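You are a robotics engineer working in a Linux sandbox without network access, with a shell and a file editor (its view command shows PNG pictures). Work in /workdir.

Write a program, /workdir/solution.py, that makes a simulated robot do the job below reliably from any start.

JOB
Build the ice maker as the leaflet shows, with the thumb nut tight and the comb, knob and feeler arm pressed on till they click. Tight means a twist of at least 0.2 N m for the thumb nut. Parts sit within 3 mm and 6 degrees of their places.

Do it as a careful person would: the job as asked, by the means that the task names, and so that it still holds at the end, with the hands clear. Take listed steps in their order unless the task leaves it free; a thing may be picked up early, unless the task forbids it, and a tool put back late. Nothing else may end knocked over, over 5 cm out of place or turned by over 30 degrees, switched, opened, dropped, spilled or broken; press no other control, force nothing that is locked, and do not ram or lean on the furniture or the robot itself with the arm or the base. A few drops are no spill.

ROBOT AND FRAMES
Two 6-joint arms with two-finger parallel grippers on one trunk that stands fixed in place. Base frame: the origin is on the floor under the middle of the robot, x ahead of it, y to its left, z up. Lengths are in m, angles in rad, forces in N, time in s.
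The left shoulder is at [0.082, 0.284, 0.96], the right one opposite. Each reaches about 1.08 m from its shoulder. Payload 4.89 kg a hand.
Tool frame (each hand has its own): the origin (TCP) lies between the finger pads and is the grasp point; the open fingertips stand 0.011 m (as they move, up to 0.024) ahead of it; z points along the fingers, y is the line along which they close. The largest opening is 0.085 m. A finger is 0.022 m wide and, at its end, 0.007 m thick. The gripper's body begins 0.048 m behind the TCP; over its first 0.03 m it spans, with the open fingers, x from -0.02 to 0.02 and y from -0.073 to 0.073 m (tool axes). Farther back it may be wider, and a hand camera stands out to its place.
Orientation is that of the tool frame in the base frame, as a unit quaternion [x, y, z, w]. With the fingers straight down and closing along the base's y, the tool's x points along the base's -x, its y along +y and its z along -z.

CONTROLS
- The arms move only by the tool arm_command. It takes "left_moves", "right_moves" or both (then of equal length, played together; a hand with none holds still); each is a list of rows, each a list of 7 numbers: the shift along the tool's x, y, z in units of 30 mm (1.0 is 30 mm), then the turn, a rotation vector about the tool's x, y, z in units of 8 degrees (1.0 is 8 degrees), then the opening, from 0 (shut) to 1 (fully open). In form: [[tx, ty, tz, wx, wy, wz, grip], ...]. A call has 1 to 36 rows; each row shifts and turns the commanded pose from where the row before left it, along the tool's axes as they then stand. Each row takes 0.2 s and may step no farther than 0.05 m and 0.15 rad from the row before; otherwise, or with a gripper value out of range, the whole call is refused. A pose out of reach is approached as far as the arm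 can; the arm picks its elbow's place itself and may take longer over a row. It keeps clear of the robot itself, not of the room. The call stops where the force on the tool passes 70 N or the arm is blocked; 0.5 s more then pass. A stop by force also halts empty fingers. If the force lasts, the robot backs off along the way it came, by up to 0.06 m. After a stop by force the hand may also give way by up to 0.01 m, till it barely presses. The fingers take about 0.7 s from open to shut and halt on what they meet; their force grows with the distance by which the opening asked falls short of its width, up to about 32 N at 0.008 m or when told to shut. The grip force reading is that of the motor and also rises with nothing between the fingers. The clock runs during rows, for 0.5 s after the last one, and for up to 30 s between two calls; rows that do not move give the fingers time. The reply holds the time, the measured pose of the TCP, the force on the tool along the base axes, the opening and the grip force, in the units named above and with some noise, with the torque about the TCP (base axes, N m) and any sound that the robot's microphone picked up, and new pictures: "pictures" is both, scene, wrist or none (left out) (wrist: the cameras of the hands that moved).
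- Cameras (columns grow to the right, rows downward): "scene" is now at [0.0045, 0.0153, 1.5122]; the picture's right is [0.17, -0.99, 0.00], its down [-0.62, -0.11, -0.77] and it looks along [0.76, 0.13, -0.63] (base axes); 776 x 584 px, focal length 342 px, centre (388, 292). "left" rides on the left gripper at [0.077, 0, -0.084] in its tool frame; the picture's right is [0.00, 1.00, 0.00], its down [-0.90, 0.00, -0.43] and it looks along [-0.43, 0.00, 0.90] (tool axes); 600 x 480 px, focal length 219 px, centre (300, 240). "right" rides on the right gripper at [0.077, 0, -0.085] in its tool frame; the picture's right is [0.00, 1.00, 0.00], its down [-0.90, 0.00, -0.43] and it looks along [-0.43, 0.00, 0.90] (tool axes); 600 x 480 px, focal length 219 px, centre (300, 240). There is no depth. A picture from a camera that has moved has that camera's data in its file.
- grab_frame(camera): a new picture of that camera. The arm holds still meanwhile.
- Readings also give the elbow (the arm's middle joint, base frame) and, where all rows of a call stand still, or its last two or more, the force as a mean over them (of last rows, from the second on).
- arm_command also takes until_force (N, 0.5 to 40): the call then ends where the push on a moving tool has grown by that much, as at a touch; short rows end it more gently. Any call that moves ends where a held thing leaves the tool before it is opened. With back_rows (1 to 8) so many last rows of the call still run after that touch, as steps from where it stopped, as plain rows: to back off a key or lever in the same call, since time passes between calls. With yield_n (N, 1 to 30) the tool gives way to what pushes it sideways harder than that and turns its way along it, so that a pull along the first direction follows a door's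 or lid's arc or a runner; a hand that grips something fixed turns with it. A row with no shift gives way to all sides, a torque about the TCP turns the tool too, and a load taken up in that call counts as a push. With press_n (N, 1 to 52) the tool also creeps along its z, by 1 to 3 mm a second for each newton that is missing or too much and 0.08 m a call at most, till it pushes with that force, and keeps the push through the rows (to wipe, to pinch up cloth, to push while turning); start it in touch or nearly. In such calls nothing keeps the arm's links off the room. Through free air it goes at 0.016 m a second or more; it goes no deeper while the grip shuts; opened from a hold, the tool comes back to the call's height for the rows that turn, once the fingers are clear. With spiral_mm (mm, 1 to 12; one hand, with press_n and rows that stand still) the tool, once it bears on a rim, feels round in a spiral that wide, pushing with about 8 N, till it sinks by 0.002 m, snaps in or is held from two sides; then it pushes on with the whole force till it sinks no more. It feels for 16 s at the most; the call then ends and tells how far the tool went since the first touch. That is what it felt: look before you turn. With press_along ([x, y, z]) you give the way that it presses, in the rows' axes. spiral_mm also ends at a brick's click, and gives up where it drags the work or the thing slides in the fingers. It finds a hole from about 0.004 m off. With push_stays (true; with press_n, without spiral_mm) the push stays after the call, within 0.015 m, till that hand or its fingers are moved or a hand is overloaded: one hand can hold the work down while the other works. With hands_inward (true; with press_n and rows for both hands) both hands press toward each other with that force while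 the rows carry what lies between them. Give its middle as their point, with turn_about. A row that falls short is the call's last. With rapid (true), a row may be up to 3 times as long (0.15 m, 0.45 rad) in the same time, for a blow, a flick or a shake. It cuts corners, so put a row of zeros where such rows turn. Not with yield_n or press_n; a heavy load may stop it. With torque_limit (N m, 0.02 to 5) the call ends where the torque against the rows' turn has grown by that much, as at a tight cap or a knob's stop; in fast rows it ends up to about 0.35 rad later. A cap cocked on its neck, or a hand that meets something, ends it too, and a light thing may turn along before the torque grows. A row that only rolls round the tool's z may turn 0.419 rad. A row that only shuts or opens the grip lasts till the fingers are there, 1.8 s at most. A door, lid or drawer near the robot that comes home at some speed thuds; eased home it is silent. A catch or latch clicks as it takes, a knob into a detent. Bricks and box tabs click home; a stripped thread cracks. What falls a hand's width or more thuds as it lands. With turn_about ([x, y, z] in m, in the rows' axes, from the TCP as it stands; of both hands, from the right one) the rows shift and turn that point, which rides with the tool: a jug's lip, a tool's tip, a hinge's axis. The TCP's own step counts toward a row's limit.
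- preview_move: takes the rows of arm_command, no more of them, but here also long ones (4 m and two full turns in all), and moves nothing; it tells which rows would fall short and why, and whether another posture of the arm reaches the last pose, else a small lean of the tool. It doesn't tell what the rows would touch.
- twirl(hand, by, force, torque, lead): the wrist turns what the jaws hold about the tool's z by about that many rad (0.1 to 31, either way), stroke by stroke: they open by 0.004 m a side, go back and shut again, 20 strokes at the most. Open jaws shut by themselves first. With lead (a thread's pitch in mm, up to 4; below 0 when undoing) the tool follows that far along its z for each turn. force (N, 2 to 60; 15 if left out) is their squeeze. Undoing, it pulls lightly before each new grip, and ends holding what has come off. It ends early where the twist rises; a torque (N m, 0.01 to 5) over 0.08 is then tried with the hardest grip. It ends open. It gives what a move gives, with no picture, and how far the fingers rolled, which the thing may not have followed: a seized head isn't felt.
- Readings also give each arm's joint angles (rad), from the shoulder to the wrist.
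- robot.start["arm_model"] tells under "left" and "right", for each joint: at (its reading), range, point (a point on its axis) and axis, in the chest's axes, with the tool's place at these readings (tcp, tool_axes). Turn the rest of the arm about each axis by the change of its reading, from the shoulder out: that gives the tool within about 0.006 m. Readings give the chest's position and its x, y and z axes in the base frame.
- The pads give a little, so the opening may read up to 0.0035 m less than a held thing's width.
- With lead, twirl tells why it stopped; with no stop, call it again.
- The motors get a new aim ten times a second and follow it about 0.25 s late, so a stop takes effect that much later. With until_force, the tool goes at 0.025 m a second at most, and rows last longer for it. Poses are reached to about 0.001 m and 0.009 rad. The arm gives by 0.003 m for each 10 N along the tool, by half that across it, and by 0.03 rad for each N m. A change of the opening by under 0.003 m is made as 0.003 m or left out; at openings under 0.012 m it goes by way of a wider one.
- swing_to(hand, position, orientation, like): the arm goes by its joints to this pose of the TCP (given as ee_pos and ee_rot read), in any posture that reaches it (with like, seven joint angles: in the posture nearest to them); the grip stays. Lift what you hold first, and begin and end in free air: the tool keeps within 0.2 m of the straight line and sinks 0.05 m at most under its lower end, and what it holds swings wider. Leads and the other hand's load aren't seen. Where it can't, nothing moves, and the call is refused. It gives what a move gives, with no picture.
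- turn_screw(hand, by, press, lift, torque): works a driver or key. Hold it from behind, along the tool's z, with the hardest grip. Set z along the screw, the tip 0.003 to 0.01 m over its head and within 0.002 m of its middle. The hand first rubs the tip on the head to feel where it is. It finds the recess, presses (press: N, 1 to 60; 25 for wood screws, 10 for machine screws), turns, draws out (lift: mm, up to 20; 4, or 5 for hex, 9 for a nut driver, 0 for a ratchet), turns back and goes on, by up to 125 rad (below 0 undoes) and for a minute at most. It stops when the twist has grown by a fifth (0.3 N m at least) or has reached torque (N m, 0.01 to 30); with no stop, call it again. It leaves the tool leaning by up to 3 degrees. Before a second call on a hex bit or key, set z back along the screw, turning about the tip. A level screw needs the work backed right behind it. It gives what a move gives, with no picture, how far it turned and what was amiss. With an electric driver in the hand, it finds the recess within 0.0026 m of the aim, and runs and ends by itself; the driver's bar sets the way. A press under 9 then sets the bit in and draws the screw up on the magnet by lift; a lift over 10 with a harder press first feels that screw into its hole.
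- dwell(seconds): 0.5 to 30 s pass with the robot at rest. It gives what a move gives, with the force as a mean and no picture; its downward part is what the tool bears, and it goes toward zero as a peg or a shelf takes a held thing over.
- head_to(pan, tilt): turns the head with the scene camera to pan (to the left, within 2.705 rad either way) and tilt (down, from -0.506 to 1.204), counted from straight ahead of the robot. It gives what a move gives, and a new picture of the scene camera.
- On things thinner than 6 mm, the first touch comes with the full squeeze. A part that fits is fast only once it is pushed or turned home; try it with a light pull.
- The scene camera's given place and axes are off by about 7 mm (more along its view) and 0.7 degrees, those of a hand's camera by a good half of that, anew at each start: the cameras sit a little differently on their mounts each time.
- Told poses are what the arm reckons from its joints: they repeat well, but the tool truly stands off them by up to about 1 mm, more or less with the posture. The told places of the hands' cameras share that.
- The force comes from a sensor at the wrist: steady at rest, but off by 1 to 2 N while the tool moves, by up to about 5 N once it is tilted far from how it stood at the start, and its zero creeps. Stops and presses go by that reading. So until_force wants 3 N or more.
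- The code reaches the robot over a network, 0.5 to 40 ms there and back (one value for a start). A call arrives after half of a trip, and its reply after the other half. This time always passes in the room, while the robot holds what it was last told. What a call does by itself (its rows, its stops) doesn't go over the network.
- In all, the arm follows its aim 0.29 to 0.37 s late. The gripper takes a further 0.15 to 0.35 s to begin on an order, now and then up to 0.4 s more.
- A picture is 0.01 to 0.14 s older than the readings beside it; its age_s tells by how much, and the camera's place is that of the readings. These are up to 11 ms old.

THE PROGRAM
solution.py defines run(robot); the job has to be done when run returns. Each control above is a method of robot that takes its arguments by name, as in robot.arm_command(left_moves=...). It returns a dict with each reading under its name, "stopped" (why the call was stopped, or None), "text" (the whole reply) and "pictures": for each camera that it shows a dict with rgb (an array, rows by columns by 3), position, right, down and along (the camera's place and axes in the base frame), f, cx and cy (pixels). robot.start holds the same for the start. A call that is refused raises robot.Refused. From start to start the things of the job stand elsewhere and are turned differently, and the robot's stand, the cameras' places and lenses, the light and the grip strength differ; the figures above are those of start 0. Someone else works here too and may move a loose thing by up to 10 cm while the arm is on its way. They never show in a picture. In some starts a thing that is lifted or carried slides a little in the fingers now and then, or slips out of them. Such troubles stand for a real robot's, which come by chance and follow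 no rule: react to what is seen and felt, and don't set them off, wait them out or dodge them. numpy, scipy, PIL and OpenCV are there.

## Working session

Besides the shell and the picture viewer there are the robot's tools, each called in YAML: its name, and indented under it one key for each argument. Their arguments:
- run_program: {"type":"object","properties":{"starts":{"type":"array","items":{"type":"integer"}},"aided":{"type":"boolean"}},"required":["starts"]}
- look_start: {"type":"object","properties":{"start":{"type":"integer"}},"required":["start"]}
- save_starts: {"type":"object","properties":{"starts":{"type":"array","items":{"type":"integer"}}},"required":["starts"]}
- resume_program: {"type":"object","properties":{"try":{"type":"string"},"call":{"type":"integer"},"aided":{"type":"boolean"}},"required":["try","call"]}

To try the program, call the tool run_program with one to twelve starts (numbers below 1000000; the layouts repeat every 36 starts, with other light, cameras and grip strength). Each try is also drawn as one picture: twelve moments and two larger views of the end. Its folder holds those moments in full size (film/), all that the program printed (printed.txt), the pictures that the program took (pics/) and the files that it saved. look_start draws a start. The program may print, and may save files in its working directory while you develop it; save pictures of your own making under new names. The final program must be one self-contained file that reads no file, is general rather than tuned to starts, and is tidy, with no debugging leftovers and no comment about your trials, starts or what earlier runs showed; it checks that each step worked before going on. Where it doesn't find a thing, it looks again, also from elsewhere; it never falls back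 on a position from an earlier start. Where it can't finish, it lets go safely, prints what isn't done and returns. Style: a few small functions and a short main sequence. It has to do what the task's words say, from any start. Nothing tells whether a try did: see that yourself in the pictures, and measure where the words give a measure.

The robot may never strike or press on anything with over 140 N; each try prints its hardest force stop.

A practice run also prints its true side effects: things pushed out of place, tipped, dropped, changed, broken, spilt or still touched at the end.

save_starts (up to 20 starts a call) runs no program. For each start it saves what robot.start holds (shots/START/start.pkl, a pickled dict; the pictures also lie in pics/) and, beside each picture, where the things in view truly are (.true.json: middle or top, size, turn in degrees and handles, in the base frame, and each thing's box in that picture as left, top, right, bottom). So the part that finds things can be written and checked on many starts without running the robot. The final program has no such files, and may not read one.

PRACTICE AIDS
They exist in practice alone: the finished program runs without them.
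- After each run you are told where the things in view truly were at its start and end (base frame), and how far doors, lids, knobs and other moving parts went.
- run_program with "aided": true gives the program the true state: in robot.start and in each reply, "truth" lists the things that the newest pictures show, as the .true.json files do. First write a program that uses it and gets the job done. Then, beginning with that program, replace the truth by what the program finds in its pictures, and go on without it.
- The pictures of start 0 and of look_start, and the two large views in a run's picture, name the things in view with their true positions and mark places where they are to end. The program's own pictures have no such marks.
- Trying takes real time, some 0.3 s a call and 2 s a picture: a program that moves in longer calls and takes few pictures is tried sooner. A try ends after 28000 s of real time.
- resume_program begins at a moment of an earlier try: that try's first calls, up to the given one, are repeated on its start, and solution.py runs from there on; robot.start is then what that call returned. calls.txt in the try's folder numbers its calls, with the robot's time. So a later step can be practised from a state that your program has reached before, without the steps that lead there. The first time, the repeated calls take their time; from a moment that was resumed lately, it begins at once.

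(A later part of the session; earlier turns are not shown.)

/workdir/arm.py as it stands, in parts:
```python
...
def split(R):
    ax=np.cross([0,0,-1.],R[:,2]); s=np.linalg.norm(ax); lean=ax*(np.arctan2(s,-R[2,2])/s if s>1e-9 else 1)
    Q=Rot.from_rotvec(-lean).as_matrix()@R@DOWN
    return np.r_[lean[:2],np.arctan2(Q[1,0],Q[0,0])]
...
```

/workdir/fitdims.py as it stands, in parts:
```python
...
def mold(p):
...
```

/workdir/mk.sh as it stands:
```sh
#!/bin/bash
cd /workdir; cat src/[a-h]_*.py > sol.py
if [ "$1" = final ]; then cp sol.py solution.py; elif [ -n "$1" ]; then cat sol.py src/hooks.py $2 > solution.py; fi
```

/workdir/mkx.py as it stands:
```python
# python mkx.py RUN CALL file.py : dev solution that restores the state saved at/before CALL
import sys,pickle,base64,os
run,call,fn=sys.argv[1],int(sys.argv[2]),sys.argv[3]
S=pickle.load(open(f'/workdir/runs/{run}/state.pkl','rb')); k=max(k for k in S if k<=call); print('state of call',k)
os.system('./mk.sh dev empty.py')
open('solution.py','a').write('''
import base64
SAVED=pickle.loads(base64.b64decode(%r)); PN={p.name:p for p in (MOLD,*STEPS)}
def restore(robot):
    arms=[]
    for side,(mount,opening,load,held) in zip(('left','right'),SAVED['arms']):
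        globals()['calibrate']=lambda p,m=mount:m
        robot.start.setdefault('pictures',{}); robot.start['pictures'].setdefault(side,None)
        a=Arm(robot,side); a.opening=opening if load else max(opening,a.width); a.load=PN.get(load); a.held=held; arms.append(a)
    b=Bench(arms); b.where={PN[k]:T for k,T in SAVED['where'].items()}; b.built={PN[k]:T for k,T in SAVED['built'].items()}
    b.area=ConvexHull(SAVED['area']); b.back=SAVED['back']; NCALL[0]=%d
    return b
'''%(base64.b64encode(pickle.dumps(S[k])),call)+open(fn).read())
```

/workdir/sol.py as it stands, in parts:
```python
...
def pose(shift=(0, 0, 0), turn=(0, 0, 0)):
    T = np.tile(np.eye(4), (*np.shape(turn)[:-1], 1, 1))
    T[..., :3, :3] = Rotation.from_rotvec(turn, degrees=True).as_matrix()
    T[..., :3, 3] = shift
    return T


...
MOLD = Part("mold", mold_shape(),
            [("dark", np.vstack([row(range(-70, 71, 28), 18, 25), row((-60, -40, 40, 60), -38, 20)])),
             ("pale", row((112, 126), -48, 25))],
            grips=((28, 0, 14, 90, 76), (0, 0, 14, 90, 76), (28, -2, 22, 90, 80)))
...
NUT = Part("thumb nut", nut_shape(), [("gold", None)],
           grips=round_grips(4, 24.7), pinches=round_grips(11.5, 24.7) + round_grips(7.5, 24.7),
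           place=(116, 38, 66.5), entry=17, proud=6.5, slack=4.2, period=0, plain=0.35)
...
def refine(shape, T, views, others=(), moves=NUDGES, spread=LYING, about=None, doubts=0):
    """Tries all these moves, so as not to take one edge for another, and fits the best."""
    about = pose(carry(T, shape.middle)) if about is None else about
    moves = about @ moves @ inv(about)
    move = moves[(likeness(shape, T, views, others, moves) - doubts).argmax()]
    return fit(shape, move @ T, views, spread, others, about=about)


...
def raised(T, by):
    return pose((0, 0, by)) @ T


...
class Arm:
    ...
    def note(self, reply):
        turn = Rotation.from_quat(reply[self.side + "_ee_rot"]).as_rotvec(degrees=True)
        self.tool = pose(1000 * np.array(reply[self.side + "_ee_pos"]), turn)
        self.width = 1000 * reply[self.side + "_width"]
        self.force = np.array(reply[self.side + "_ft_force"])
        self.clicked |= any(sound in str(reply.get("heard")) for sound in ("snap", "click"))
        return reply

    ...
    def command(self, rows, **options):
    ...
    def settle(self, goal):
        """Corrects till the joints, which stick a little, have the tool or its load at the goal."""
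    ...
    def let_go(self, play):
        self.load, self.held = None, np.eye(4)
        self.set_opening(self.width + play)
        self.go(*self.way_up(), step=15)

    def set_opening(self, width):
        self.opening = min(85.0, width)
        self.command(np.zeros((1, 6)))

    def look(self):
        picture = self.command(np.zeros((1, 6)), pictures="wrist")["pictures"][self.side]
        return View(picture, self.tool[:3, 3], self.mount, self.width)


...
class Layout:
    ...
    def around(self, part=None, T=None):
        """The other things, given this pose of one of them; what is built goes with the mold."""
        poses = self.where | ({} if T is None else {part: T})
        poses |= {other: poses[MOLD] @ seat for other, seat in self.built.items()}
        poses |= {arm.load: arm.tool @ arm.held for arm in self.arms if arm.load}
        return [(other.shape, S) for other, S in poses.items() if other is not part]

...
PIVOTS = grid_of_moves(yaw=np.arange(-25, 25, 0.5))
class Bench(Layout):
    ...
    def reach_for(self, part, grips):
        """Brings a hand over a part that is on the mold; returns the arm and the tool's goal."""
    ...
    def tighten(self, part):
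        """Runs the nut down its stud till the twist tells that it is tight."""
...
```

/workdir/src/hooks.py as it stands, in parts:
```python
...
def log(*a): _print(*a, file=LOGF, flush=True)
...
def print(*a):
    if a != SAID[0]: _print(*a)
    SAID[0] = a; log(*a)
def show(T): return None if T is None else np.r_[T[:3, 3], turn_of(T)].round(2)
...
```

View /workdir/runs/036_start117/film.png

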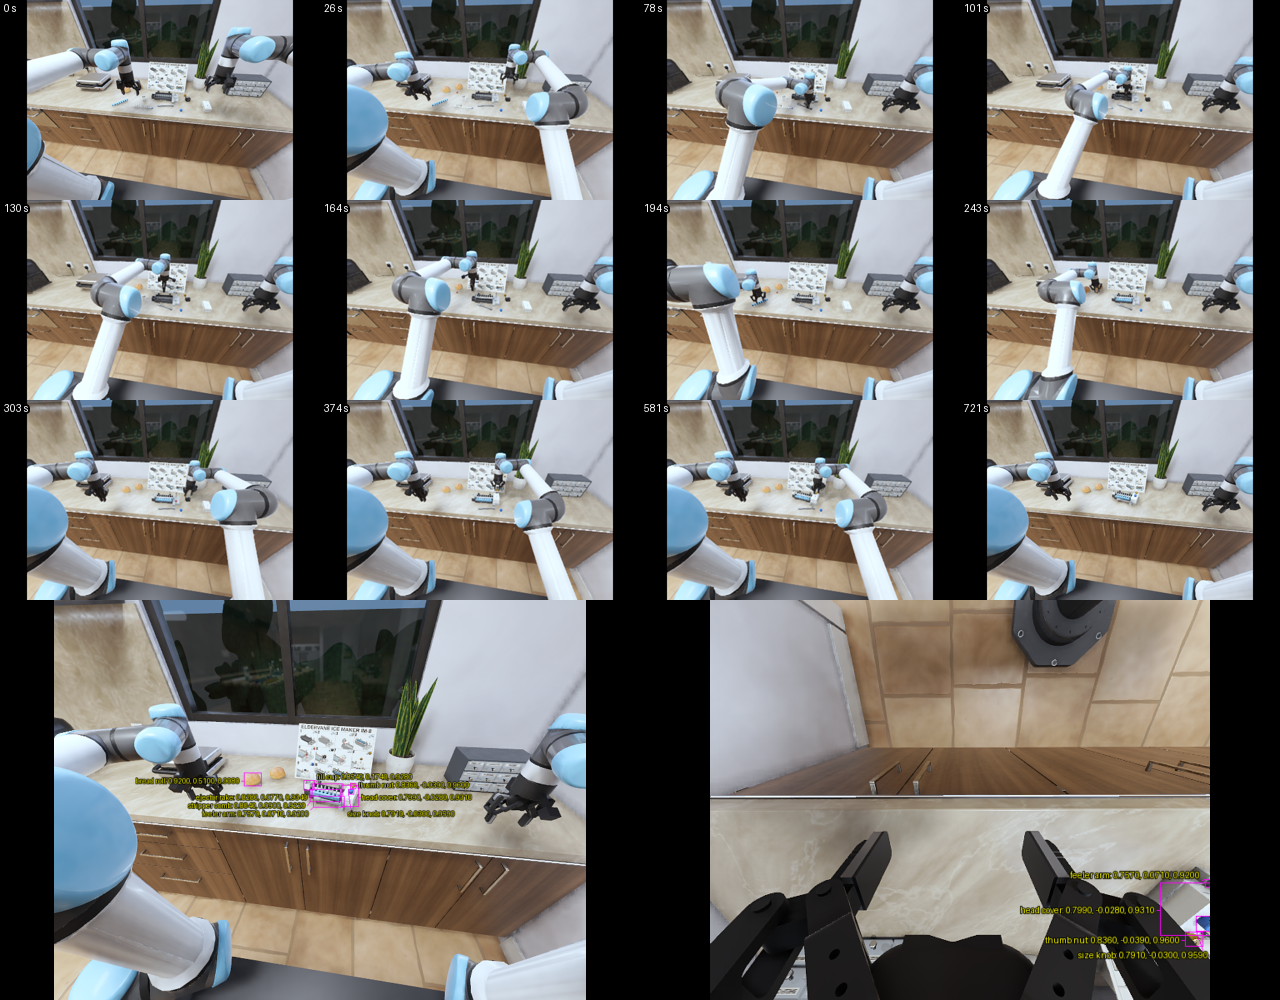

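```bash
cd /workdir && for r in 116 117 118 119 120 121; do echo "--- $r"; awk '/==tighten/{f=1} /==put_in/{f=0} f' runs/036_start$r/log.txt | grep -v "^  view" | cut -c1-260 | tail -n +6; done; grep -n "twirl" runs/036_start117/calls.txt | head
```

```text
--- 116
    288 r 601.7 [ 843.6  -70.4 1000.7] [ 0.1  0.1 -0.8] w34.1/0 F [-0.6  0.6 -0.3] T [-0.09, -0.09, 0.0]  
    289 r 602.6 [843.3 -70.  985.6] [ 0.1  0.1 -0.3] w34.1/0 F [-0.2  0.5 -0.5] T [-0.07, -0.01, -0.01]  
    290 r 668.2 [843.9 -70.5 983.3] [  -0.3    1.  -140.4] w36.0/0 F [-0.1  0.4 -0.5] T [-0.09, -0.01, 0.0]  {'fingers rolled': 18.151, 'strokes': 7}
    291 r 730.9 [844.2 -70.9 981.7] [   0.6    0.6 -140.5] w36.0/0 F [-0.4  0.5 -0.3] T [-0.08, -0.05, -0.02]  {'fingers rolled': 15.708, 'strokes': 6}
    292 r 766.4 [843.5 -70.5 981.3] [-0.2  1.  39. ] w36.9/0 F [-0.3  0.2 -0.5] T [-0.03, -0.05, -0.01] the twist at the wrist rose to the torque asked for {'fingers rolled': 3.979, 'strokes': 4}
    293 r 767.8 [843.5 -70.5 981.3] [-0.3  1.  39.2] w24.8/42 F [ 0.5 -0.5 -0.6] T [0.16, 0.02, -0.06]  
    294 r 768.7 [843.6 -70.5 981.3] [-0.2  1.  38.3] w24.8/42 F [-0.3  0.5 -0.4] T [-0.02, -0.05, -0.25] stopped in row 3 (right hand): the torque grew by the amount asked; the commanded pose is now the measured one 
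    295 r 770.0 [843.6 -70.4 981.3] [-0.2  1.  38.8] w36.9/0 F [-0.4  0.  -0.4] T [-0.01, -0.06, -0.01]  
    296 r 771.2 [ 843.9  -70.7 1009.6] [-0.2  1.  38.8] w36.9/0 F [ 0.1  0.3 -0.9] T [-0.05, 0.01, -0.02]  
    297 r 772.0 [ 843.9  -70.7 1009.5] [-0.2  1.  38.8] w36.9/0 F [-0.2  0.2 -0.8] T [-0.04, -0.02, -0.02]  
 sight mold 0.64 d [ 0.03  0.13 -0.56  0.04 -0.17 -0.06] [802.44  44.11 885.28   0.02   0.05 -88.6 ]
--- 117
    222 r 394.3 [ 833.5  -39.7 1000.7] [0.1 0.2 0.5] w33.6/0 F [-0.3  0.2  0.9] T [-0.01, -0.04, 0.02]  
    223 r 395.1 [ 833.5  -40.  1000.9] [-0.3 -0.3  0.1] w33.6/0 F [0.  0.9 0.2] T [-0.12, -0.01, 0.0]  
    224 r 396.0 [ 834.6  -39.9 1000.7] [ 0.3 -0.1  0.1] w33.6/0 F [-0.2  0.3  0. ] T [-0.05, -0.03, -0.02]  
    225 r 397.7 [ 833.5  -40.2 1000.7] [-0.1  0.2  0.5] w33.6/0 F [0.1 0.2 0.5] T [-0.03, -0.01, 0.03]  
    226 r 398.6 [ 833.5  -40.2 1000.7] [-0.1  0.2  0.5] w33.6/0 F [ 0.  -0.2  0.7] T [0.02, -0.04, 0.04]  
    227 r 399.4 [ 833.5  -40.2 1000.7] [-0.1  0.2  0.5] w33.6/0 F [0.1 0.1 0.7] T [-0.02, -0.02, 0.02]  
    228 r 401.1 [834.5 -40.1 999.8] [ 0.5 -0.3  0. ] w33.6/0 F [-0.2  0.2  0.4] T [-0.04, -0.04, 0.03]  
    229 r 402.0 [833.8 -40.1 985.5] [-0.1  0.2  0.5] w33.6/0 F [0.4 0.2 0.1] T [-0.04, 0.04, 0.04]  
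    230 r 468.0 [834.4 -40.4 982.6] [   0.6    0.7 -129.3] w37.2/0 F [ 0.1  0.  -0.2] T [0.01, 0.01, 0.04]  {'fingers rolled': 17.977, 'strokes': 7}
    231 r 535.6 [833.9 -40.2 979.8] [   0.4    0.8 -129.4] w36.8/0 F [0.3 0.1 0.1] T [-0.01, 0.05, 0.02]  {'fingers rolled': 15.708, 'strokes': 6}
    232 r 580.6 [833.2 -39.9 977.9] [ 0.1  0.5 34.1] w35.6/0 F [ 0.2  0.1 -0.6] T [-0.02, 0.03, 0.0] the twist at the wrist rose to the torque asked for {'fingers rolled': 3.962, 'strokes': 5}
    233 r 581.8 [833.1 -39.9 977.9] [ 0.1  0.5 34.1] w23.9/35 F [-1.   0.8  0.3] T [-0.18, -0.19, 0.03]  
    234 r 582.9 [833.1 -39.8 977.9] [ 0.1  0.4 32. ] w23.7/35 F [-0.2  0.7  0.3] T [-0.07, -0.03, -0.27] stopped in row 3 (right hand): the torque grew by the amount asked; the commanded pose is now the measured one 
    235 r 584.1 [833.1 -39.8 977.9] [ 0.1  0.4 32.6] w35.6/0 F [ 0.2  0.  -0.2] T [-0.01, 0.03, 0.0]  
    236 r 585.4 [ 833.   -39.5 1009. ] [ 0.1  0.4 32.6] w35.6/0 F [ 0.1 -0.1 -0.2] T [0.04, -0.01, 0.02]  
    237 r 586.2 [ 833.   -39.5 1008.9] [ 0.1  0.4 32.6] w35.6/0 F [ 0.  -0.2  0.1] T [0.05, -0.02, 0.02]  
 sight mold 0.51 d [-0.13 -0.9  -0.05  0.02 -0.    0.42] [ 828.26   82.36  885.07    0.04    0.03 -105.87]
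--- 118
    202 r 389.3 [ 834.9  -40.9 1000.3] [0.3 0.1 0.3] w34.1/0 F [-0.7  0.   0.9] T [-0.03, -0.09, 0.0]  
    203 r 390.2 [834.9 -41.  986.2] [-0.2 -0.1  0.3] w34.1/0 F [-0.8  0.9 -0.4] T [-0.13, -0.11, -0.02]  
    204 r 457.2 [835.2 -41.2 983.4] [   0.     0.  -129.8] w35.6/0 F [-0.4  0.5 -0.1] T [-0.11, -0.05, -0.03]  {'fingers rolled': 17.977, 'strokes': 7}
    205 r 520.5 [835.2 -41.6 981.1] [   1.    -0.2 -129.3] w35.6/0 F [-0.6  0.7  0.3] T [-0.11, -0.1, -0.03]  {'fingers rolled': 15.708, 'strokes': 6}
    206 r 556.2 [834.6 -41.3 982.1] [ 0.5 -0.  46.2] w36.4/0 F [-0.6  1.  -0.1] T [-0.15, -0.1, -0.02] the twist at the wrist rose to the torque asked for {'fingers rolled': 3.927, 'strokes': 4}
    207 r 557.7 [834.6 -41.3 982.1] [ 0.5 -0.2 46.2] w24.4/51 F [-1.6  1.6  0.7] T [-0.42, -0.21, 0.09]  
    208 r 558.6 [834.4 -41.2 982.1] [ 0.4 -0.1 45.4] w24.4/50 F [-1.   1.7 -0.1] T [-0.18, -0.12, -0.16] stopped in row 2 (right hand): the torque grew by the amount asked; the commanded pose is now the measured one 
    209 r 559.9 [834.4 -41.2 982.1] [ 0.4 -0.1 46.2] w36.4/0 F [-0.6  1.  -0.2] T [-0.18, -0.11, -0.01]  
    210 r 561.2 [ 834.7  -41.2 1008.7] [ 0.4 -0.1 46.2] w36.4/0 F [-0.9  1.2 -0.5] T [-0.18, -0.14, -0.04]  
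    211 r 562.1 [ 834.7  -41.2 1008.8] [ 0.4 -0.1 46.2] w36.4/0 F [-0.8  1.2 -0.4] T [-0.18, -0.13, -0.03]  
 sight mold 0.63 d [-0.05 -0.25 -0.31  0.   -0.1  -0.03] [805.04  77.25 885.1    0.04   0.03 -94.08]
--- 119
    190 r 363.1 [ 862.2 -120.1 1000.6] [-0.2  0.5 -0.1] w34.3/0 F [0.4 0.4 0.5] T [-0.06, 0.07, 0.02]  
    191 r 364.0 [ 862.2 -121.2 1000.7] [-0.2 -0.1 -0.1] w34.3/0 F [ 0.6 -0.4  0.7] T [0.06, 0.1, 0.01]  
    192 r 365.1 [ 862.2 -121.1  985.4] [-0.2 -0.2 -0.1] w34.3/0 F [0.7 0.1 0.3] T [-0.01, 0.13, 0.0]  
    193 r 432.0 [ 862.7 -120.8  983.2] [   0.3   -0.4 -139.7] w37.6/0 F [ 1.  -0.2  0.2] T [0.02, 0.14, 0.01]  {'fingers rolled': 18.151, 'strokes': 7}
    194 r 496.2 [ 862.1 -120.4  980.2] [  -0.6   -0.7 -139.4] w37.2/0 F [ 0.5 -0.1 -0.4] T [0.01, 0.09, 0.03]  {'fingers rolled': 15.708, 'strokes': 6}
    195 r 534.0 [ 861.2 -121.1  978.1] [-0.5 -0.9 25.7] w36.7/0 F [0.3 0.3 0.6] T [-0.06, 0.06, 0.02] the twist at the wrist rose to the torque asked for {'fingers rolled': 4.276, 'strokes': 4}
    196 r 535.5 [ 861.3 -121.3  978.2] [-0.5 -0.9 25.7] w24.0/41 F [ 1.1 -0.8  1.4] T [-0.04, 0.29, 0.01]  
    197 r 536.6 [ 861.3 -121.4  978. ] [-0.2 -0.7 23.4] w23.6/40 F [1.1 0.3 0.7] T [0.01, 0.15, -0.36] stopped in row 3 (right hand): the torque grew by the amount asked; the commanded pose is now the measured one 
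    198 r 537.9 [ 861.2 -121.4  978.1] [-0.2 -0.7 24.5] w35.5/0 F [0.3 0.4 0.5] T [-0.06, 0.07, 0.01]  
    199 r 539.2 [ 860.4 -121.3 1009. ] [-0.2 -0.7 24.5] w35.5/0 F [ 0.4  0.2 -0.2] T [-0.03, 0.08, 0.0]  
    200 r 540.1 [ 860.5 -121.3 1009. ] [-0.2 -0.7 24.5] w35.5/0 F [ 0.5  0.4 -0.2] T [-0.05, 0.08, 0.0]  
 sight mold 0.58 d [ 0.11 -0.08  0.13  0.01  0.06  0.1 ] [834.54  -1.92 884.94  -0.01   0.01 -94.58]
--- 120
    222 r 415.2 [ 842.8  -60.6 1000.4] [-0.  -0.1 -0.3] w34.0/0 F [0.4 0.3 0.6] T [-0.02, 0.05, 0.03]  
    223 r 416.3 [843.2 -60.5 985.5] [ 0.  -0.1  0.1] w34.0/0 F [0.5 0.2 0.5] T [-0.01, 0.08, 0.02]  
    224 r 483.7 [843.1 -59.9 983.3] [  -0.2   -0.4 -140.1] w37.2/0 F [-0.1  0.3  0.6] T [-0.03, 0.02, 0.02]  {'fingers rolled': 18.151, 'strokes': 7}
    225 r 550.4 [843.8 -59.1 980.9] [  -0.2   -0.4 -140.6] w36.8/0 F [-0.4 -0.3  0.9] T [0.04, -0.05, 0.03]  {'fingers rolled': 15.708, 'strokes': 6}
    226 r 586.2 [843.2 -59.9 980.4] [ 0.1 -1.1 35.6] w36.4/0 F [-0.3  0.   0.1] T [0.01, -0.02, 0.02] the twist at the wrist rose to the torque asked for {'fingers rolled': 4.189, 'strokes': 4}
    227 r 587.7 [843.1 -59.9 980.5] [ 0.2 -1.1 35.7] w24.4/52 F [ 0.2 -0.4  0.2] T [-0.25, -0.11, 0.1]  
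    228 r 588.6 [842.9 -59.9 980.4] [ 0.2 -0.9 34.7] w24.4/52 F [-0.7  0.9  0.3] T [-0.02, -0.06, -0.1] stopped in row 3 (right hand): the torque grew by the amount asked; the commanded pose is now the measured one 
    229 r 589.9 [842.9 -59.9 980.5] [ 0.2 -1.  35.3] w36.0/0 F [-0.7  0.4  0.3] T [-0.06, -0.07, 0.02]  
    230 r 591.2 [ 842.2  -60.1 1009.4] [ 0.2 -1.  35.3] w36.0/0 F [0.  0.1 0.3] T [0.0, 0.02, 0.01]  
    231 r 592.1 [ 842.3  -60.2 1009.1] [ 0.2 -1.  35.3] w36.0/0 F [0.1 0.4 0.3] T [-0.06, 0.02, 0.01]  
 sight mold 0.57 d [ 0.06 -0.03  0.16  0.01  0.03 -0.05] [801.89  54.4  884.73  -0.09  -0.05 -88.71]
--- 121
    229 r 417.2 [ 853.8 -131.  1000.7] [ 0.   0.1 -0.6] w33.6/0 F [-0.6 -0.2  0.1] T [0.03, -0.11, 0.01]  
    230 r 418.1 [ 853.8 -131.  1000.7] [ 0.   0.1 -0.6] w33.6/0 F [-0.6  0.1  0. ] T [-0.02, -0.11, 0.01]  
    231 r 418.9 [ 852.5 -131.  1000.9] [-0.  -0.5 -0.1] w33.6/0 F [-1.1  0.2 -0.4] T [-0.04, -0.15, 0.01]  
    232 r 419.8 [ 853.8 -131.   999.7] [ 0.   0.2 -0.2] w33.6/0 F [-1.1 -0.4 -0.4] T [0.05, -0.16, -0.01]  
    233 r 420.6 [ 853.7 -131.1 1000.7] [-0.1  0.2 -0.2] w33.6/0 F [-0.2 -0.4 -0.6] T [0.05, -0.05, 0.0]  
    234 r 421.5 [ 852.6 -130.1 1000.4] [-0.  -0.3 -0.7] w33.6/0 F [-0.3  0.3 -0.8] T [-0.05, -0.06, -0.01]  
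    235 r 422.3 [ 853.9 -131.3 1000.3] [ 0.   0.2 -0.2] w33.6/0 F [ 0.   0.4 -0.2] T [-0.06, -0.03, 0.0]  
    236 r 423.2 [ 852.6 -130.2  986.5] [-0.5 -0.3 -0.2] w33.6/0 F [-0.7 -0.7 -0.2] T [0.1, -0.12, 0.01]  
    237 r 424.0 [ 853.7 -130.9  984.8] [ 0.   0.2 -0.2] w33.6/0 F [0.  0.2 0. ] T [-0.02, -0.01, -0.01]  
    238 r 488.1 [ 852.6 -130.7  982.3] [  -0.3    0.2 -140.6] w36.0/0 F [-0.4 -0.2  0. ] T [0.02, -0.08, 0.0]  {'fingers rolled': 18.151, 'strokes': 7}
    239 r 550.1 [ 853.6 -130.8  980.2] [   0.4    0.9 -140.7] w36.0/0 F [-0.3  0.3  0.3] T [-0.04, -0.07, 0.0]  {'fingers rolled': 15.708, 'strokes': 6}
    240 r 584.4 [ 854.  -130.1  980.4] [-0.1  1.  51.1] w36.5/0 F [-0.3 -0.2  0. ] T [0.02, -0.07, 0.0] the twist at the wrist rose to the torque asked for {'fingers rolled': 3.962, 'strokes': 4}
    241 r 585.9 [ 854.  -130.1  980.5] [-0.2  0.9 51.2] w24.9/47 F [ 0.4 -1.   0.2] T [-0.01, -0.18, -0.02]  
    242 r 586.9 [ 854.  -130.   980.4] [-0.2  0.8 50.6] w24.9/47 F [-0.5  0.2  0.3] T [-0.03, -0.12, -0.14] stopped in row 3 (right hand): the torque grew by the amount asked; the commanded pose is now the measured one 
    243 r 587.9 [ 854.  -130.   980.5] [-0.2  0.8 50.8] w36.5/0 F [-0.4  0.3  0.5] T [-0.05, -0.08, 0.01]  
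    244 r 589.1 [ 854.3 -130.  1008.7] [-0.2  0.8 50.8] w36.5/0 F [-0.6 -0.1 -1. ] T [0.0, -0.12, -0.02]  
    245 r 590.0 [ 854.3 -130.  1008.7] [-0.2  0.8 50.8] w36.5/0 F [-0.5  0.4 -1.4] T [-0.07, -0.1, -0.01]  
 sight mold 0.59 d [-0.01 -0.02  0.07  0.01  0.05  0.03] [810.92 -15.95 884.92   0.    -0.01 -87.46]
230:230 468.0 s twirl
231:231 535.6 s twirl
232:232 580.6 s twirl
```

```bash
cd /workdir && cat > m2.py <<'E'
import glob,re
for fn in sorted(glob.glob('runs/*/log.txt')):
    t=open(fn).read()
    for m in re.finditer(r'==tighten(.*?)(?===put_in|\Z)',t,re.S):
        b=m.group(1); y=[float(x.split()[-1]) for x in re.findall(r'sight mold.*\[([^\]]*)\]\n',b)]
        tw=re.findall(r"torque asked for \{'fingers rolled': ([\d.]+), 'strokes': (\d+)",b)
        T=re.findall(r'w[\d.]+/(\d\d) F \[[^\]]*\] T \[[^,]*,[^,]*, ([-\d.]+)\]',b)
        if len(y)>1: print(fn.split('/')[1],'turn %.1f'%(y[-1]-y[0]),tw,T)
E
python m2.py
```

```text
015_start1 turn -8.8 [('4.363', '4')] []
015_start10 turn -0.7 [('3.997', '4')] []
015_start11 turn -4.6 [('4.398', '4')] []
015_start12 turn -6.1 [('3.944', '4')] []
015_start13 turn -4.0 [('4.398', '4')] []
015_start3 turn 9.0 [('3.944', '4')] []
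015_start6 turn 0.1 [('4.067', '4')] []
015_start7 turn -4.6 [('3.526', '4')] []
015_start8 turn 9.6 [('4.363', '4')] []
015_start9 turn -0.6 [('4.765', '4')] []
022_start20 turn -1.1 [('3.508', '4')] [('50', '0.0'), ('50', '-0.28')]
022_start21 turn 1.5 [('4.416', '4')] [('44', '0.03'), ('43', '-0.13')]
022_start22 turn -1.2 [('3.997', '4')] [('48', '-0.09'), ('48', '-0.21')]
022_start23 turn 7.9 [('3.91', '4')] [('63', '0.07'), ('63', '-0.21')]
022_start24 turn -3.2 [('3.997', '4')] [('43', '0.03'), ('43', '-0.13')]
022_start26 turn -3.9 [('3.648', '4')] [('43', '-0.04'), ('43', '-0.23')]
022_start27 turn -3.5 [('3.159', '4')] [('43', '-0.01'), ('44', '-0.22')]
022_start28 turn 0.4 [('4.363', '4')] [('36', '0.04'), ('36', '-0.21')]
022_start30 turn -0.4 [('3.543', '4')] [('39', '0.0'), ('39', '-0.26')]
022_start31 turn -8.9 [('4.381', '4')] [('47', '-0.07'), ('46', '-0.26')]
024_start104 turn -2.0 [('4.381', '4')] [('37', '0.01'), ('36', '-0.13')]
024_start105 turn -5.5 [('4.433', '4')] [('38', '-0.07'), ('37', '-0.24')]
026_start0 turn -0.2 [('3.508', '4')] [('32', '0.04'), ('32', '-0.19')]
026_start19 turn -4.4 [('3.526', '4')] [('42', '0.03'), ('41', '-0.24')]
026_start9 turn -8.8 [('3.962', '4')] [('44', '0.04'), ('44', '-0.11')]
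027_start106 turn -3.1 [('3.979', '4')] [('34', '0.05'), ('33', '-0.17')]
027_start107 turn 1.4 [('3.962', '4')] [('34', '0.0'), ('34', '-0.19')]
027_start109 turn -0.5 [('4.241', '4')] [('34', '-0.05'), ('34', '-0.25')]
027_start110 turn -0.1 [('4.869', '4')] [('32', '0.06'), ('32', '-0.07')]
027_start111 turn -0.7 [('4.014', '4')] [('37', '-0.05'), ('38', '-0.14')]
030_start113 turn -4.4 [('4.294', '4')] [('35', '0.02'), ('34', '-0.23')]
030_start114 turn 1.2 [('3.979', '4')] [('35', '0.04'), ('35', '-0.19')]
030_start115 turn 4.1 [('3.508', '4')] [('49', '-0.07'), ('49', '-0.25')]
031_start108 turn 3.1 [('3.473', '4')] [('52', '-0.02'), ('52', '-0.31')]
031_start112 turn -2.7 [('4.381', '4')] [('41', '0.01'), ('40', '-0.23')]
033_start0 turn -0.2 [('3.508', '4')] [('33', '0.01'), ('32', '-0.21')]
033_start4 turn -7.5 [('3.508', '4')] [('36', '0.04'), ('36', '-0.18')]
033_start9 turn -4.5 [('4.852', '4')] [('44', '-0.05'), ('44', '-0.22')]
036_start116 turn 2.0 [('3.979', '4')] [('42', '-0.06'), ('42', '-0.25')]
036_start117 turn -16.2 [('3.962', '5')] [('35', '0.03'), ('35', '-0.27')]
036_start118 turn -4.2 [('3.927', '4')] [('51', '0.09'), ('50', '-0.16')]
036_start119 turn -4.4 [('4.276', '4')] [('41', '0.01'), ('40', '-0.36')]
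036_start120 turn 1.4 [('4.189', '4')] [('52', '0.1'), ('52', '-0.1')]
036_start121 turn 2.9 [('3.962', '4')] [('47', '-0.02'), ('47', '-0.14')]
```

```bash
cd /workdir && cat > x5.py <<'E'
def run(robot):
    b=restore(robot); part=NUT
    arm, grip = b.reach_for(part, [(0, 0, 4 + part.proud, 0, 24.7)])
    arm.set_opening(34); arm.settle(raised(grip, 15)); arm.settle(grip)
    for _ in range(5):
        r=arm.note(arm.robot.twirl(hand=arm.side, by=31, lead=0.8, torque=0.08)); log(r['text'][-400:])
        if r["stopped"]: break
    def mold():
        view, M = arm.look(), b.where[MOLD]
        b.where[MOLD] = refine(MOLD.shape, M, [view], b.around(MOLD), PIVOTS, about=M @ pose(part.place)); log('MOLD',show(b.where[MOLD]))
    mold()
    arm.set_opening(0)
    for i in range(3):
        r=arm.command([(0, 0, 0, 0, 0, 0.125)] * 36, torque_limit=0.3, press_n=8); log(r['text'][-500:])
        if r['stopped']: break
    mold()
    for i in range(8):
        r=arm.command([(0, 0, 0, 0, 0, 0.125),(0,0,0,0,0,0),(0,0,0,0,0,0)], press_n=8)
    mold()
    arm.let_go(12); mold()
E
python mkx.py 036_start117 218 x5.py
```

```text
state of call 218
```

resume_program:
  try: "036_start117"
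  call: 218

```text
start 117: the program crashed; ended at 390 s after 1 calls; force stops 0; side effects: none; picture: runs/037_start117/film.png
truly, at the start (base frame, m): ejector rake middle [0.673, 0.253, 0.9], turned -91.0 degrees; fill cup middle [0.782, 0.272, 0.908], turned 27.0 degrees; mold thermostat middle [0.897, 0.378, 0.893], turned 135.0 degrees; drive module middle [0.827, -0.15, 0.91], turned -72.0 degrees; head cover middle [0.736, -0.308, 0.905], turned -89.0 degrees; stripper comb middle [0.706, 0.483, 0.893], turned 134.0 degrees; thumb nut middle [0.896, -0.133, 0.893], turned 56.0 degrees; size knob middle [0.674, -0.086, 0.892], turned -143.0 degrees; feeler arm middle [0.717, 0.053, 0.894], turned -82.0 degrees; ice mold middle [0.824, 0.07, 0.926], turned -90.0 degrees
truly, at the end (base frame, m): ejector rake middle [0.795, 0.07, 0.934], turned -90.0 degrees; fill cup middle [0.794, 0.17, 0.928], turned -90.0 degrees; mold thermostat middle [0.759, -0.04, 0.919], turned 91.0 degrees; drive module middle [0.8, -0.039, 0.936], turned -90.0 degrees; head cover middle [0.795, -0.04, 0.931], turned -90.0 degrees; stripper comb middle [0.768, 0.076, 0.922], turned -90.0 degrees; thumb nut middle [0.834, -0.04, 0.966], turned 63.0 degrees; size knob middle [0.674, -0.086, 0.892], turned -143.0 degrees; feeler arm middle [0.679, 0.041, 0.894], turned -83.0 degrees; ice mold middle [0.784, 0.061, 0.926], turned -90.0 degrees; leaflet middle [1.066, 0.069, 1.018], turned -95.0 degrees; snake plant middle [1.11, -0.3, 1.135], turned 90.0 degrees; bread roll middle [0.92, 0.51, 0.908]
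truly, parts that move: sandwich press switch turns from -7 (shut) to 7 (open) degrees: -7 at the start, -7 to -7 on the way, -7 at the end; relay drawer slides from 0 (shut) to 110 (open) mm: 0 at the start, 0 to 0 on the way, 0 at the end; door switch drawer slides from 0 (shut) to 110 (open) mm: 0 at the start, 0 to 0 on the way, 0 at the end; union drawer slides from 0 (shut) to 110 (open) mm: 0 at the start, 0 to 0 on the way, 0 at the end; overload drawer slides from 0 (shut) to 110 (open) mm: -0 at the start, -0 to -0 on the way, -0 at the end; o-ring drawer slides from 0 (shut) to 110 (open) mm: 0 at the start, 0 to 0 on the way, 0 at the end
Traceback (most recent call last):
  File "solution.py", line 1520, in run
    arm, grip = b.reach_for(part, [(0, 0, 4 + part.proud, 0, 24.7)])
                ~~~~~~~~~~~^^^^^^^^^^^^^^^^^^^^^^^^^^^^^^^^^^^^^^^^^
  File "solution.py", line 1344, in reach_for
    self.travel(hold.arm, self.where[MOLD] @ seat @ hold.tool)
    ~~~~~~~~~~~^^^^^^^^^^^^^^^^^^^^^^^^^^^^^^^^^^^^^^^^^^^^^^^
  File "solution.py", line 1123, in travel
    arm.go(*way)
    ~~~~~~^^^^^^
  File "solution.py", line 833, in go
    stopped = self.move(*way, **options)
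  File "solution.py", line 829, in move
    return self.command(rows, **options)["stopped"]
           ~~~~~~~~~~~~^^^^^^^^^^^^^^^^^
  File "solution.py", line 810, in command
    reply = self.note(self.robot.arm_command(**{self.side + "_moves": rows[i:i + 36]}, **options))
                      ~~~~~~~~~~~~~~~~~~~~~~^^^^^^^^^^^^^^^^^^^^^^^^^^^^^^^^^^^^^^^^^^^^^^^^^^^^^
Refused: 1.0035294117647058 is not a number from 0 to 1
```

```bash
cd /workdir && sed -i 's/opening if load else max(opening,a.width)/opening if load else min(85,max(opening,a.width))/' mkx.py && python mkx.py 036_start117 218 x5.py
```

```text
state of call 218
```

resume_program:
  try: "036_start117"
  call: 218

```text
start 117: the program ran to its end; ended at 586 s after 25 calls; force stops 0; side effects: none; picture: runs/038_start117/film.png
truly, at the start (base frame, m): ejector rake middle [0.673, 0.253, 0.9], turned -91.0 degrees; fill cup middle [0.782, 0.272, 0.908], turned 27.0 degrees; mold thermostat middle [0.897, 0.378, 0.893], turned 135.0 degrees; drive module middle [0.827, -0.15, 0.91], turned -72.0 degrees; head cover middle [0.736, -0.308, 0.905], turned -89.0 degrees; stripper comb middle [0.706, 0.483, 0.893], turned 134.0 degrees; thumb nut middle [0.896, -0.133, 0.893], turned 56.0 degrees; size knob middle [0.674, -0.086, 0.892], turned -143.0 degrees; feeler arm middle [0.717, 0.053, 0.894], turned -82.0 degrees; ice mold middle [0.824, 0.07, 0.926], turned -90.0 degrees
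truly, at the end (base frame, m): ejector rake middle [0.795, 0.07, 0.934], turned -90.0 degrees; fill cup middle [0.794, 0.171, 0.928], turned -90.0 degrees; drive module middle [0.799, -0.039, 0.936], turned -90.0 degrees; head cover middle [0.794, -0.039, 0.931], turned -90.0 degrees; stripper comb middle [0.768, 0.076, 0.922], turned -90.0 degrees; thumb nut middle [0.833, -0.04, 0.96], turned 55.0 degrees; size knob middle [0.674, -0.086, 0.892], turned -143.0 degrees; feeler arm middle [0.679, 0.041, 0.894], turned -83.0 degrees; ice mold middle [0.784, 0.061, 0.926], turned -90.0 degrees; leaflet middle [1.066, 0.069, 1.018], turned -95.0 degrees; snake plant middle [1.11, -0.3, 1.135], turned 90.0 degrees; bread roll middle [0.92, 0.51, 0.908]
```

```bash
cd /workdir && tail -n 50 runs/038_start117/log.txt | cut -c1-560
```

```text
head pan, tilt: [0.127, 0.66]
fingers rolled: 15.708
strokes: 6
    227 r 563.2 [833.1 -39.7 981.7] [ 0.7 -0.6 52.3] w36.8/0 F [-0.4 -0.2 -0.3] T [0.01, -0.05, 0.03] the twist at the wrist rose to the torque asked for {'fingers rolled': 3.962, 'strokes': 4}
t_torque: [0.01, -0.05, 0.03]
right_width: 0.0368
right_grasp_force: 0.1
right_joint angles: [0.298, 0.995, 0.0, 0.496, 1.506, 1.564, -0.614]
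right_elbow: [0.399, -0.3079, 1.1909]
chest position: [0.0, 0.0, 0.96]
chest axes: [[1.0, 0.0, 0.0], [0.0, 1.0, 0.0], [0.0, 0.0, 1.0]]
head pan, tilt: [0.127, 0.66]
fingers rolled: 3.962
strokes: 4
stopped: the twist at the wrist rose to the torque asked for
    228 r 564.6 [833.1 -39.7 981.7] [ 0.7 -0.6 52.3] w33.6/0 F [ 0.1  0.2 -0.2] T [-0.05, 0.01, 0.03]  
  view 1
MOLD [795.04  75.85 884.94  -0.03  -0.   -89.83]
    229 r 566.0 [833.1 -39.7 981.7] [ 0.7 -0.6 52.3] w24.8/35 F [ 1.  -0.3 -0.1] T [0.08, -0.02, -0.01]  
    230 r 570.4 [833.1 -39.8 981.6] [ 0.7 -0.8 44. ] w24.8/35 F [ 0.5 -1.2  0.4] T [0.15, 0.04, -0.1] stopped in row 10 (right hand): the torque grew by the amount asked; the commanded pose is now the measured on 
5, -1.2, 0.4]
right_torque: [0.15, 0.04, -0.1]
right_width: 0.0248
right_grasp_force: 34.9
right_joint angles: [0.298, 0.991, 0.0, 0.504, 1.513, 1.564, -0.468]
right_elbow: [0.398, -0.3089, 1.193]
right joints allow a turn about the tool's z of: [3.491, -2.443]
chest position: [0.0, 0.0, 0.96]
chest axes: [[1.0, 0.0, 0.0], [0.0, 1.0, 0.0], [0.0, 0.0, 1.0]]
head pan, tilt: [0.127, 0.66]
stopped in row 10 (right hand): the torque grew by the amount asked; the commanded pose is now the measured one
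    231 r 571.2 [833.1 -39.7 981.6] [ 0.7 -0.7 44. ] w24.8/35 F [-1.1  0.9  1.1] T [-0.2, -0.08, 0.04]  
  view 2
MOLD [794.9   75.9  885.19   0.02   0.07 -89.79]
    232 r 572.5 [833.2 -39.9 981.4] [ 0.7 -0.9 43.5] w24.8/35 F [-1.6 -0.1  8.7] T [-0.07, -0.01, 0.27]  
    233 r 573.8 [833.2 -39.9 981.4] [ 0.7 -0.9 42.6] w24.8/35 F [-1.5 -0.3  7.1] T [-0.15, -0.14, 0.27]  
    234 r 575.0 [833.2 -39.8 981.3] [ 0.8 -1.2 41.5] w24.8/35 F [-0.8 -0.5  8. ] T [0.08, -0.1, 0.21]  
    235 r 576.3 [833.2 -39.8 981.3] [ 0.8 -1.2 40.6] w24.8/35 F [-0.7 -0.1  8.2] T [0.06, 0.07, 0.25]  
    236 r 577.5 [833.3 -39.8 981.2] [ 0.7 -0.9 39.5] w24.8/36 F [-0.7 -0.3  6.4] T [0.02, 0.03, 0.21]  
    237 r 578.8 [833.3 -39.8 981.1] [ 0.7 -1.  38.5] w24.8/34 F [ 0.2 -0.3  6.6] T [0.02, 0.11, 0.17]  
    238 r 580.0 [833.4 -39.8 981.1] [ 0.7 -1.  37.4] w24.8/34 F [-0.5 -1.2  8.2] T [0.01, 0.05, 0.19]  
    239 r 581.2 [833.4 -39.8 981. ] [ 0.8 -0.8 36.5] w24.8/35 F [-1.  -0.9  7.9] T [-0.07, -0.14, 0.18]  
    240 r 582.1 [833.4 -39.8 981. ] [ 0.8 -0.8 36.3] w24.8/35 F [-0.5 -0.5  8.2] T [-0.02, -0.01, 0.18]  
  view 3
MOLD [794.9   75.65 885.22   0.05   0.07 -89.85]
    241 r 583.8 [833.4 -39.8 981. ] [ 0.8 -0.8 36.3] w36.8/0 F [ 0.  -0.4  0. ] T [0.04, -0.02, 0.0]  
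    242 r 585.1 [ 832.8  -39.8 1004.1] [ 0.8 -0.8 36.3] w36.8/0 F [0.1 0.1 0.2] T [-0.01, 0.01, 0.0]  
    243 r 585.9 [ 832.9  -39.7 1004.2] [ 0.8 -0.8 36.3] w36.8/0 F [ 0.3  0.3 -0.4] T [-0.03, 0.02, 0.0]  
  view 4
MOLD [794.92  75.9  885.13   0.05   0.05 -89.9 ]
```

```bash
cd /workdir && cat > x5.py <<'E'
def run(robot):
    b=restore(robot); part=NUT
    arm, grip = b.reach_for(part, [(0, 0, 4 + part.proud, 0, 24.7)])
    arm.set_opening(34); arm.settle(raised(grip, 15)); arm.settle(grip)
    for _ in range(5):
        r=arm.note(arm.robot.twirl(hand=arm.side, by=31, lead=0.8, torque=0.08))
        if r["stopped"]: break
    def tr(r):
        t=r.get('truth'); t=t['things'] if isinstance(t,dict) else t or []
        log('   TRUTH',[{k:v for k,v in x.items() if k not in ('box','size','handles')} for x in t if x['name'] in ('thumb nut','head cover')])
    arm.opening=36; tr(arm.command(np.zeros((1,6)),pictures='wrist'))
    arm.set_opening(0)
    for i in range(24):
        r=arm.command([(0, 0, 0, 0, 0, 0.125),(0,0,0,0,0,0),(0,0,0,0,0,0)],pictures='wrist'); tr(r)
    arm.let_go(12)
E
python mkx.py 036_start117 218 x5.py
```

```text
state of call 218
```

resume_program:
  try: "036_start117"
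  call: 218
  aided: true

```text
start 117: the program ran to its end; ended at 599 s after 37 calls; force stops 0; side effects: none; picture: runs/039_start117/film.png
truly, at the start (base frame, m): ejector rake middle [0.673, 0.253, 0.9], turned -91.0 degrees; fill cup middle [0.782, 0.272, 0.908], turned 27.0 degrees; mold thermostat middle [0.897, 0.378, 0.893], turned 135.0 degrees; drive module middle [0.827, -0.15, 0.91], turned -72.0 degrees; head cover middle [0.736, -0.308, 0.905], turned -89.0 degrees; stripper comb middle [0.706, 0.483, 0.893], turned 134.0 degrees; thumb nut middle [0.896, -0.133, 0.893], turned 56.0 degrees; size knob middle [0.674, -0.086, 0.892], turned -143.0 degrees; feeler arm middle [0.717, 0.053, 0.894], turned -82.0 degrees; ice mold middle [0.824, 0.07, 0.926], turned -90.0 degrees
truly, at the end (base frame, m): ejector rake middle [0.794, 0.07, 0.934], turned -90.0 degrees; fill cup middle [0.794, 0.171, 0.928], turned -90.0 degrees; drive module middle [0.798, -0.039, 0.936], turned -90.0 degrees; head cover middle [0.793, -0.039, 0.931], turned -90.0 degrees; stripper comb middle [0.768, 0.076, 0.922], turned -90.0 degrees; thumb nut middle [0.832, -0.04, 0.96], turned 52.0 degrees; size knob middle [0.674, -0.086, 0.892], turned -143.0 degrees; feeler arm middle [0.679, 0.041, 0.894], turned -83.0 degrees; ice mold middle [0.783, 0.061, 0.926], turned -90.0 degrees; leaflet middle [1.066, 0.069, 1.018], turned -95.0 degrees; snake plant middle [1.11, -0.3, 1.135], turned 90.0 degrees; bread roll middle [0.92, 0.51, 0.908]
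```

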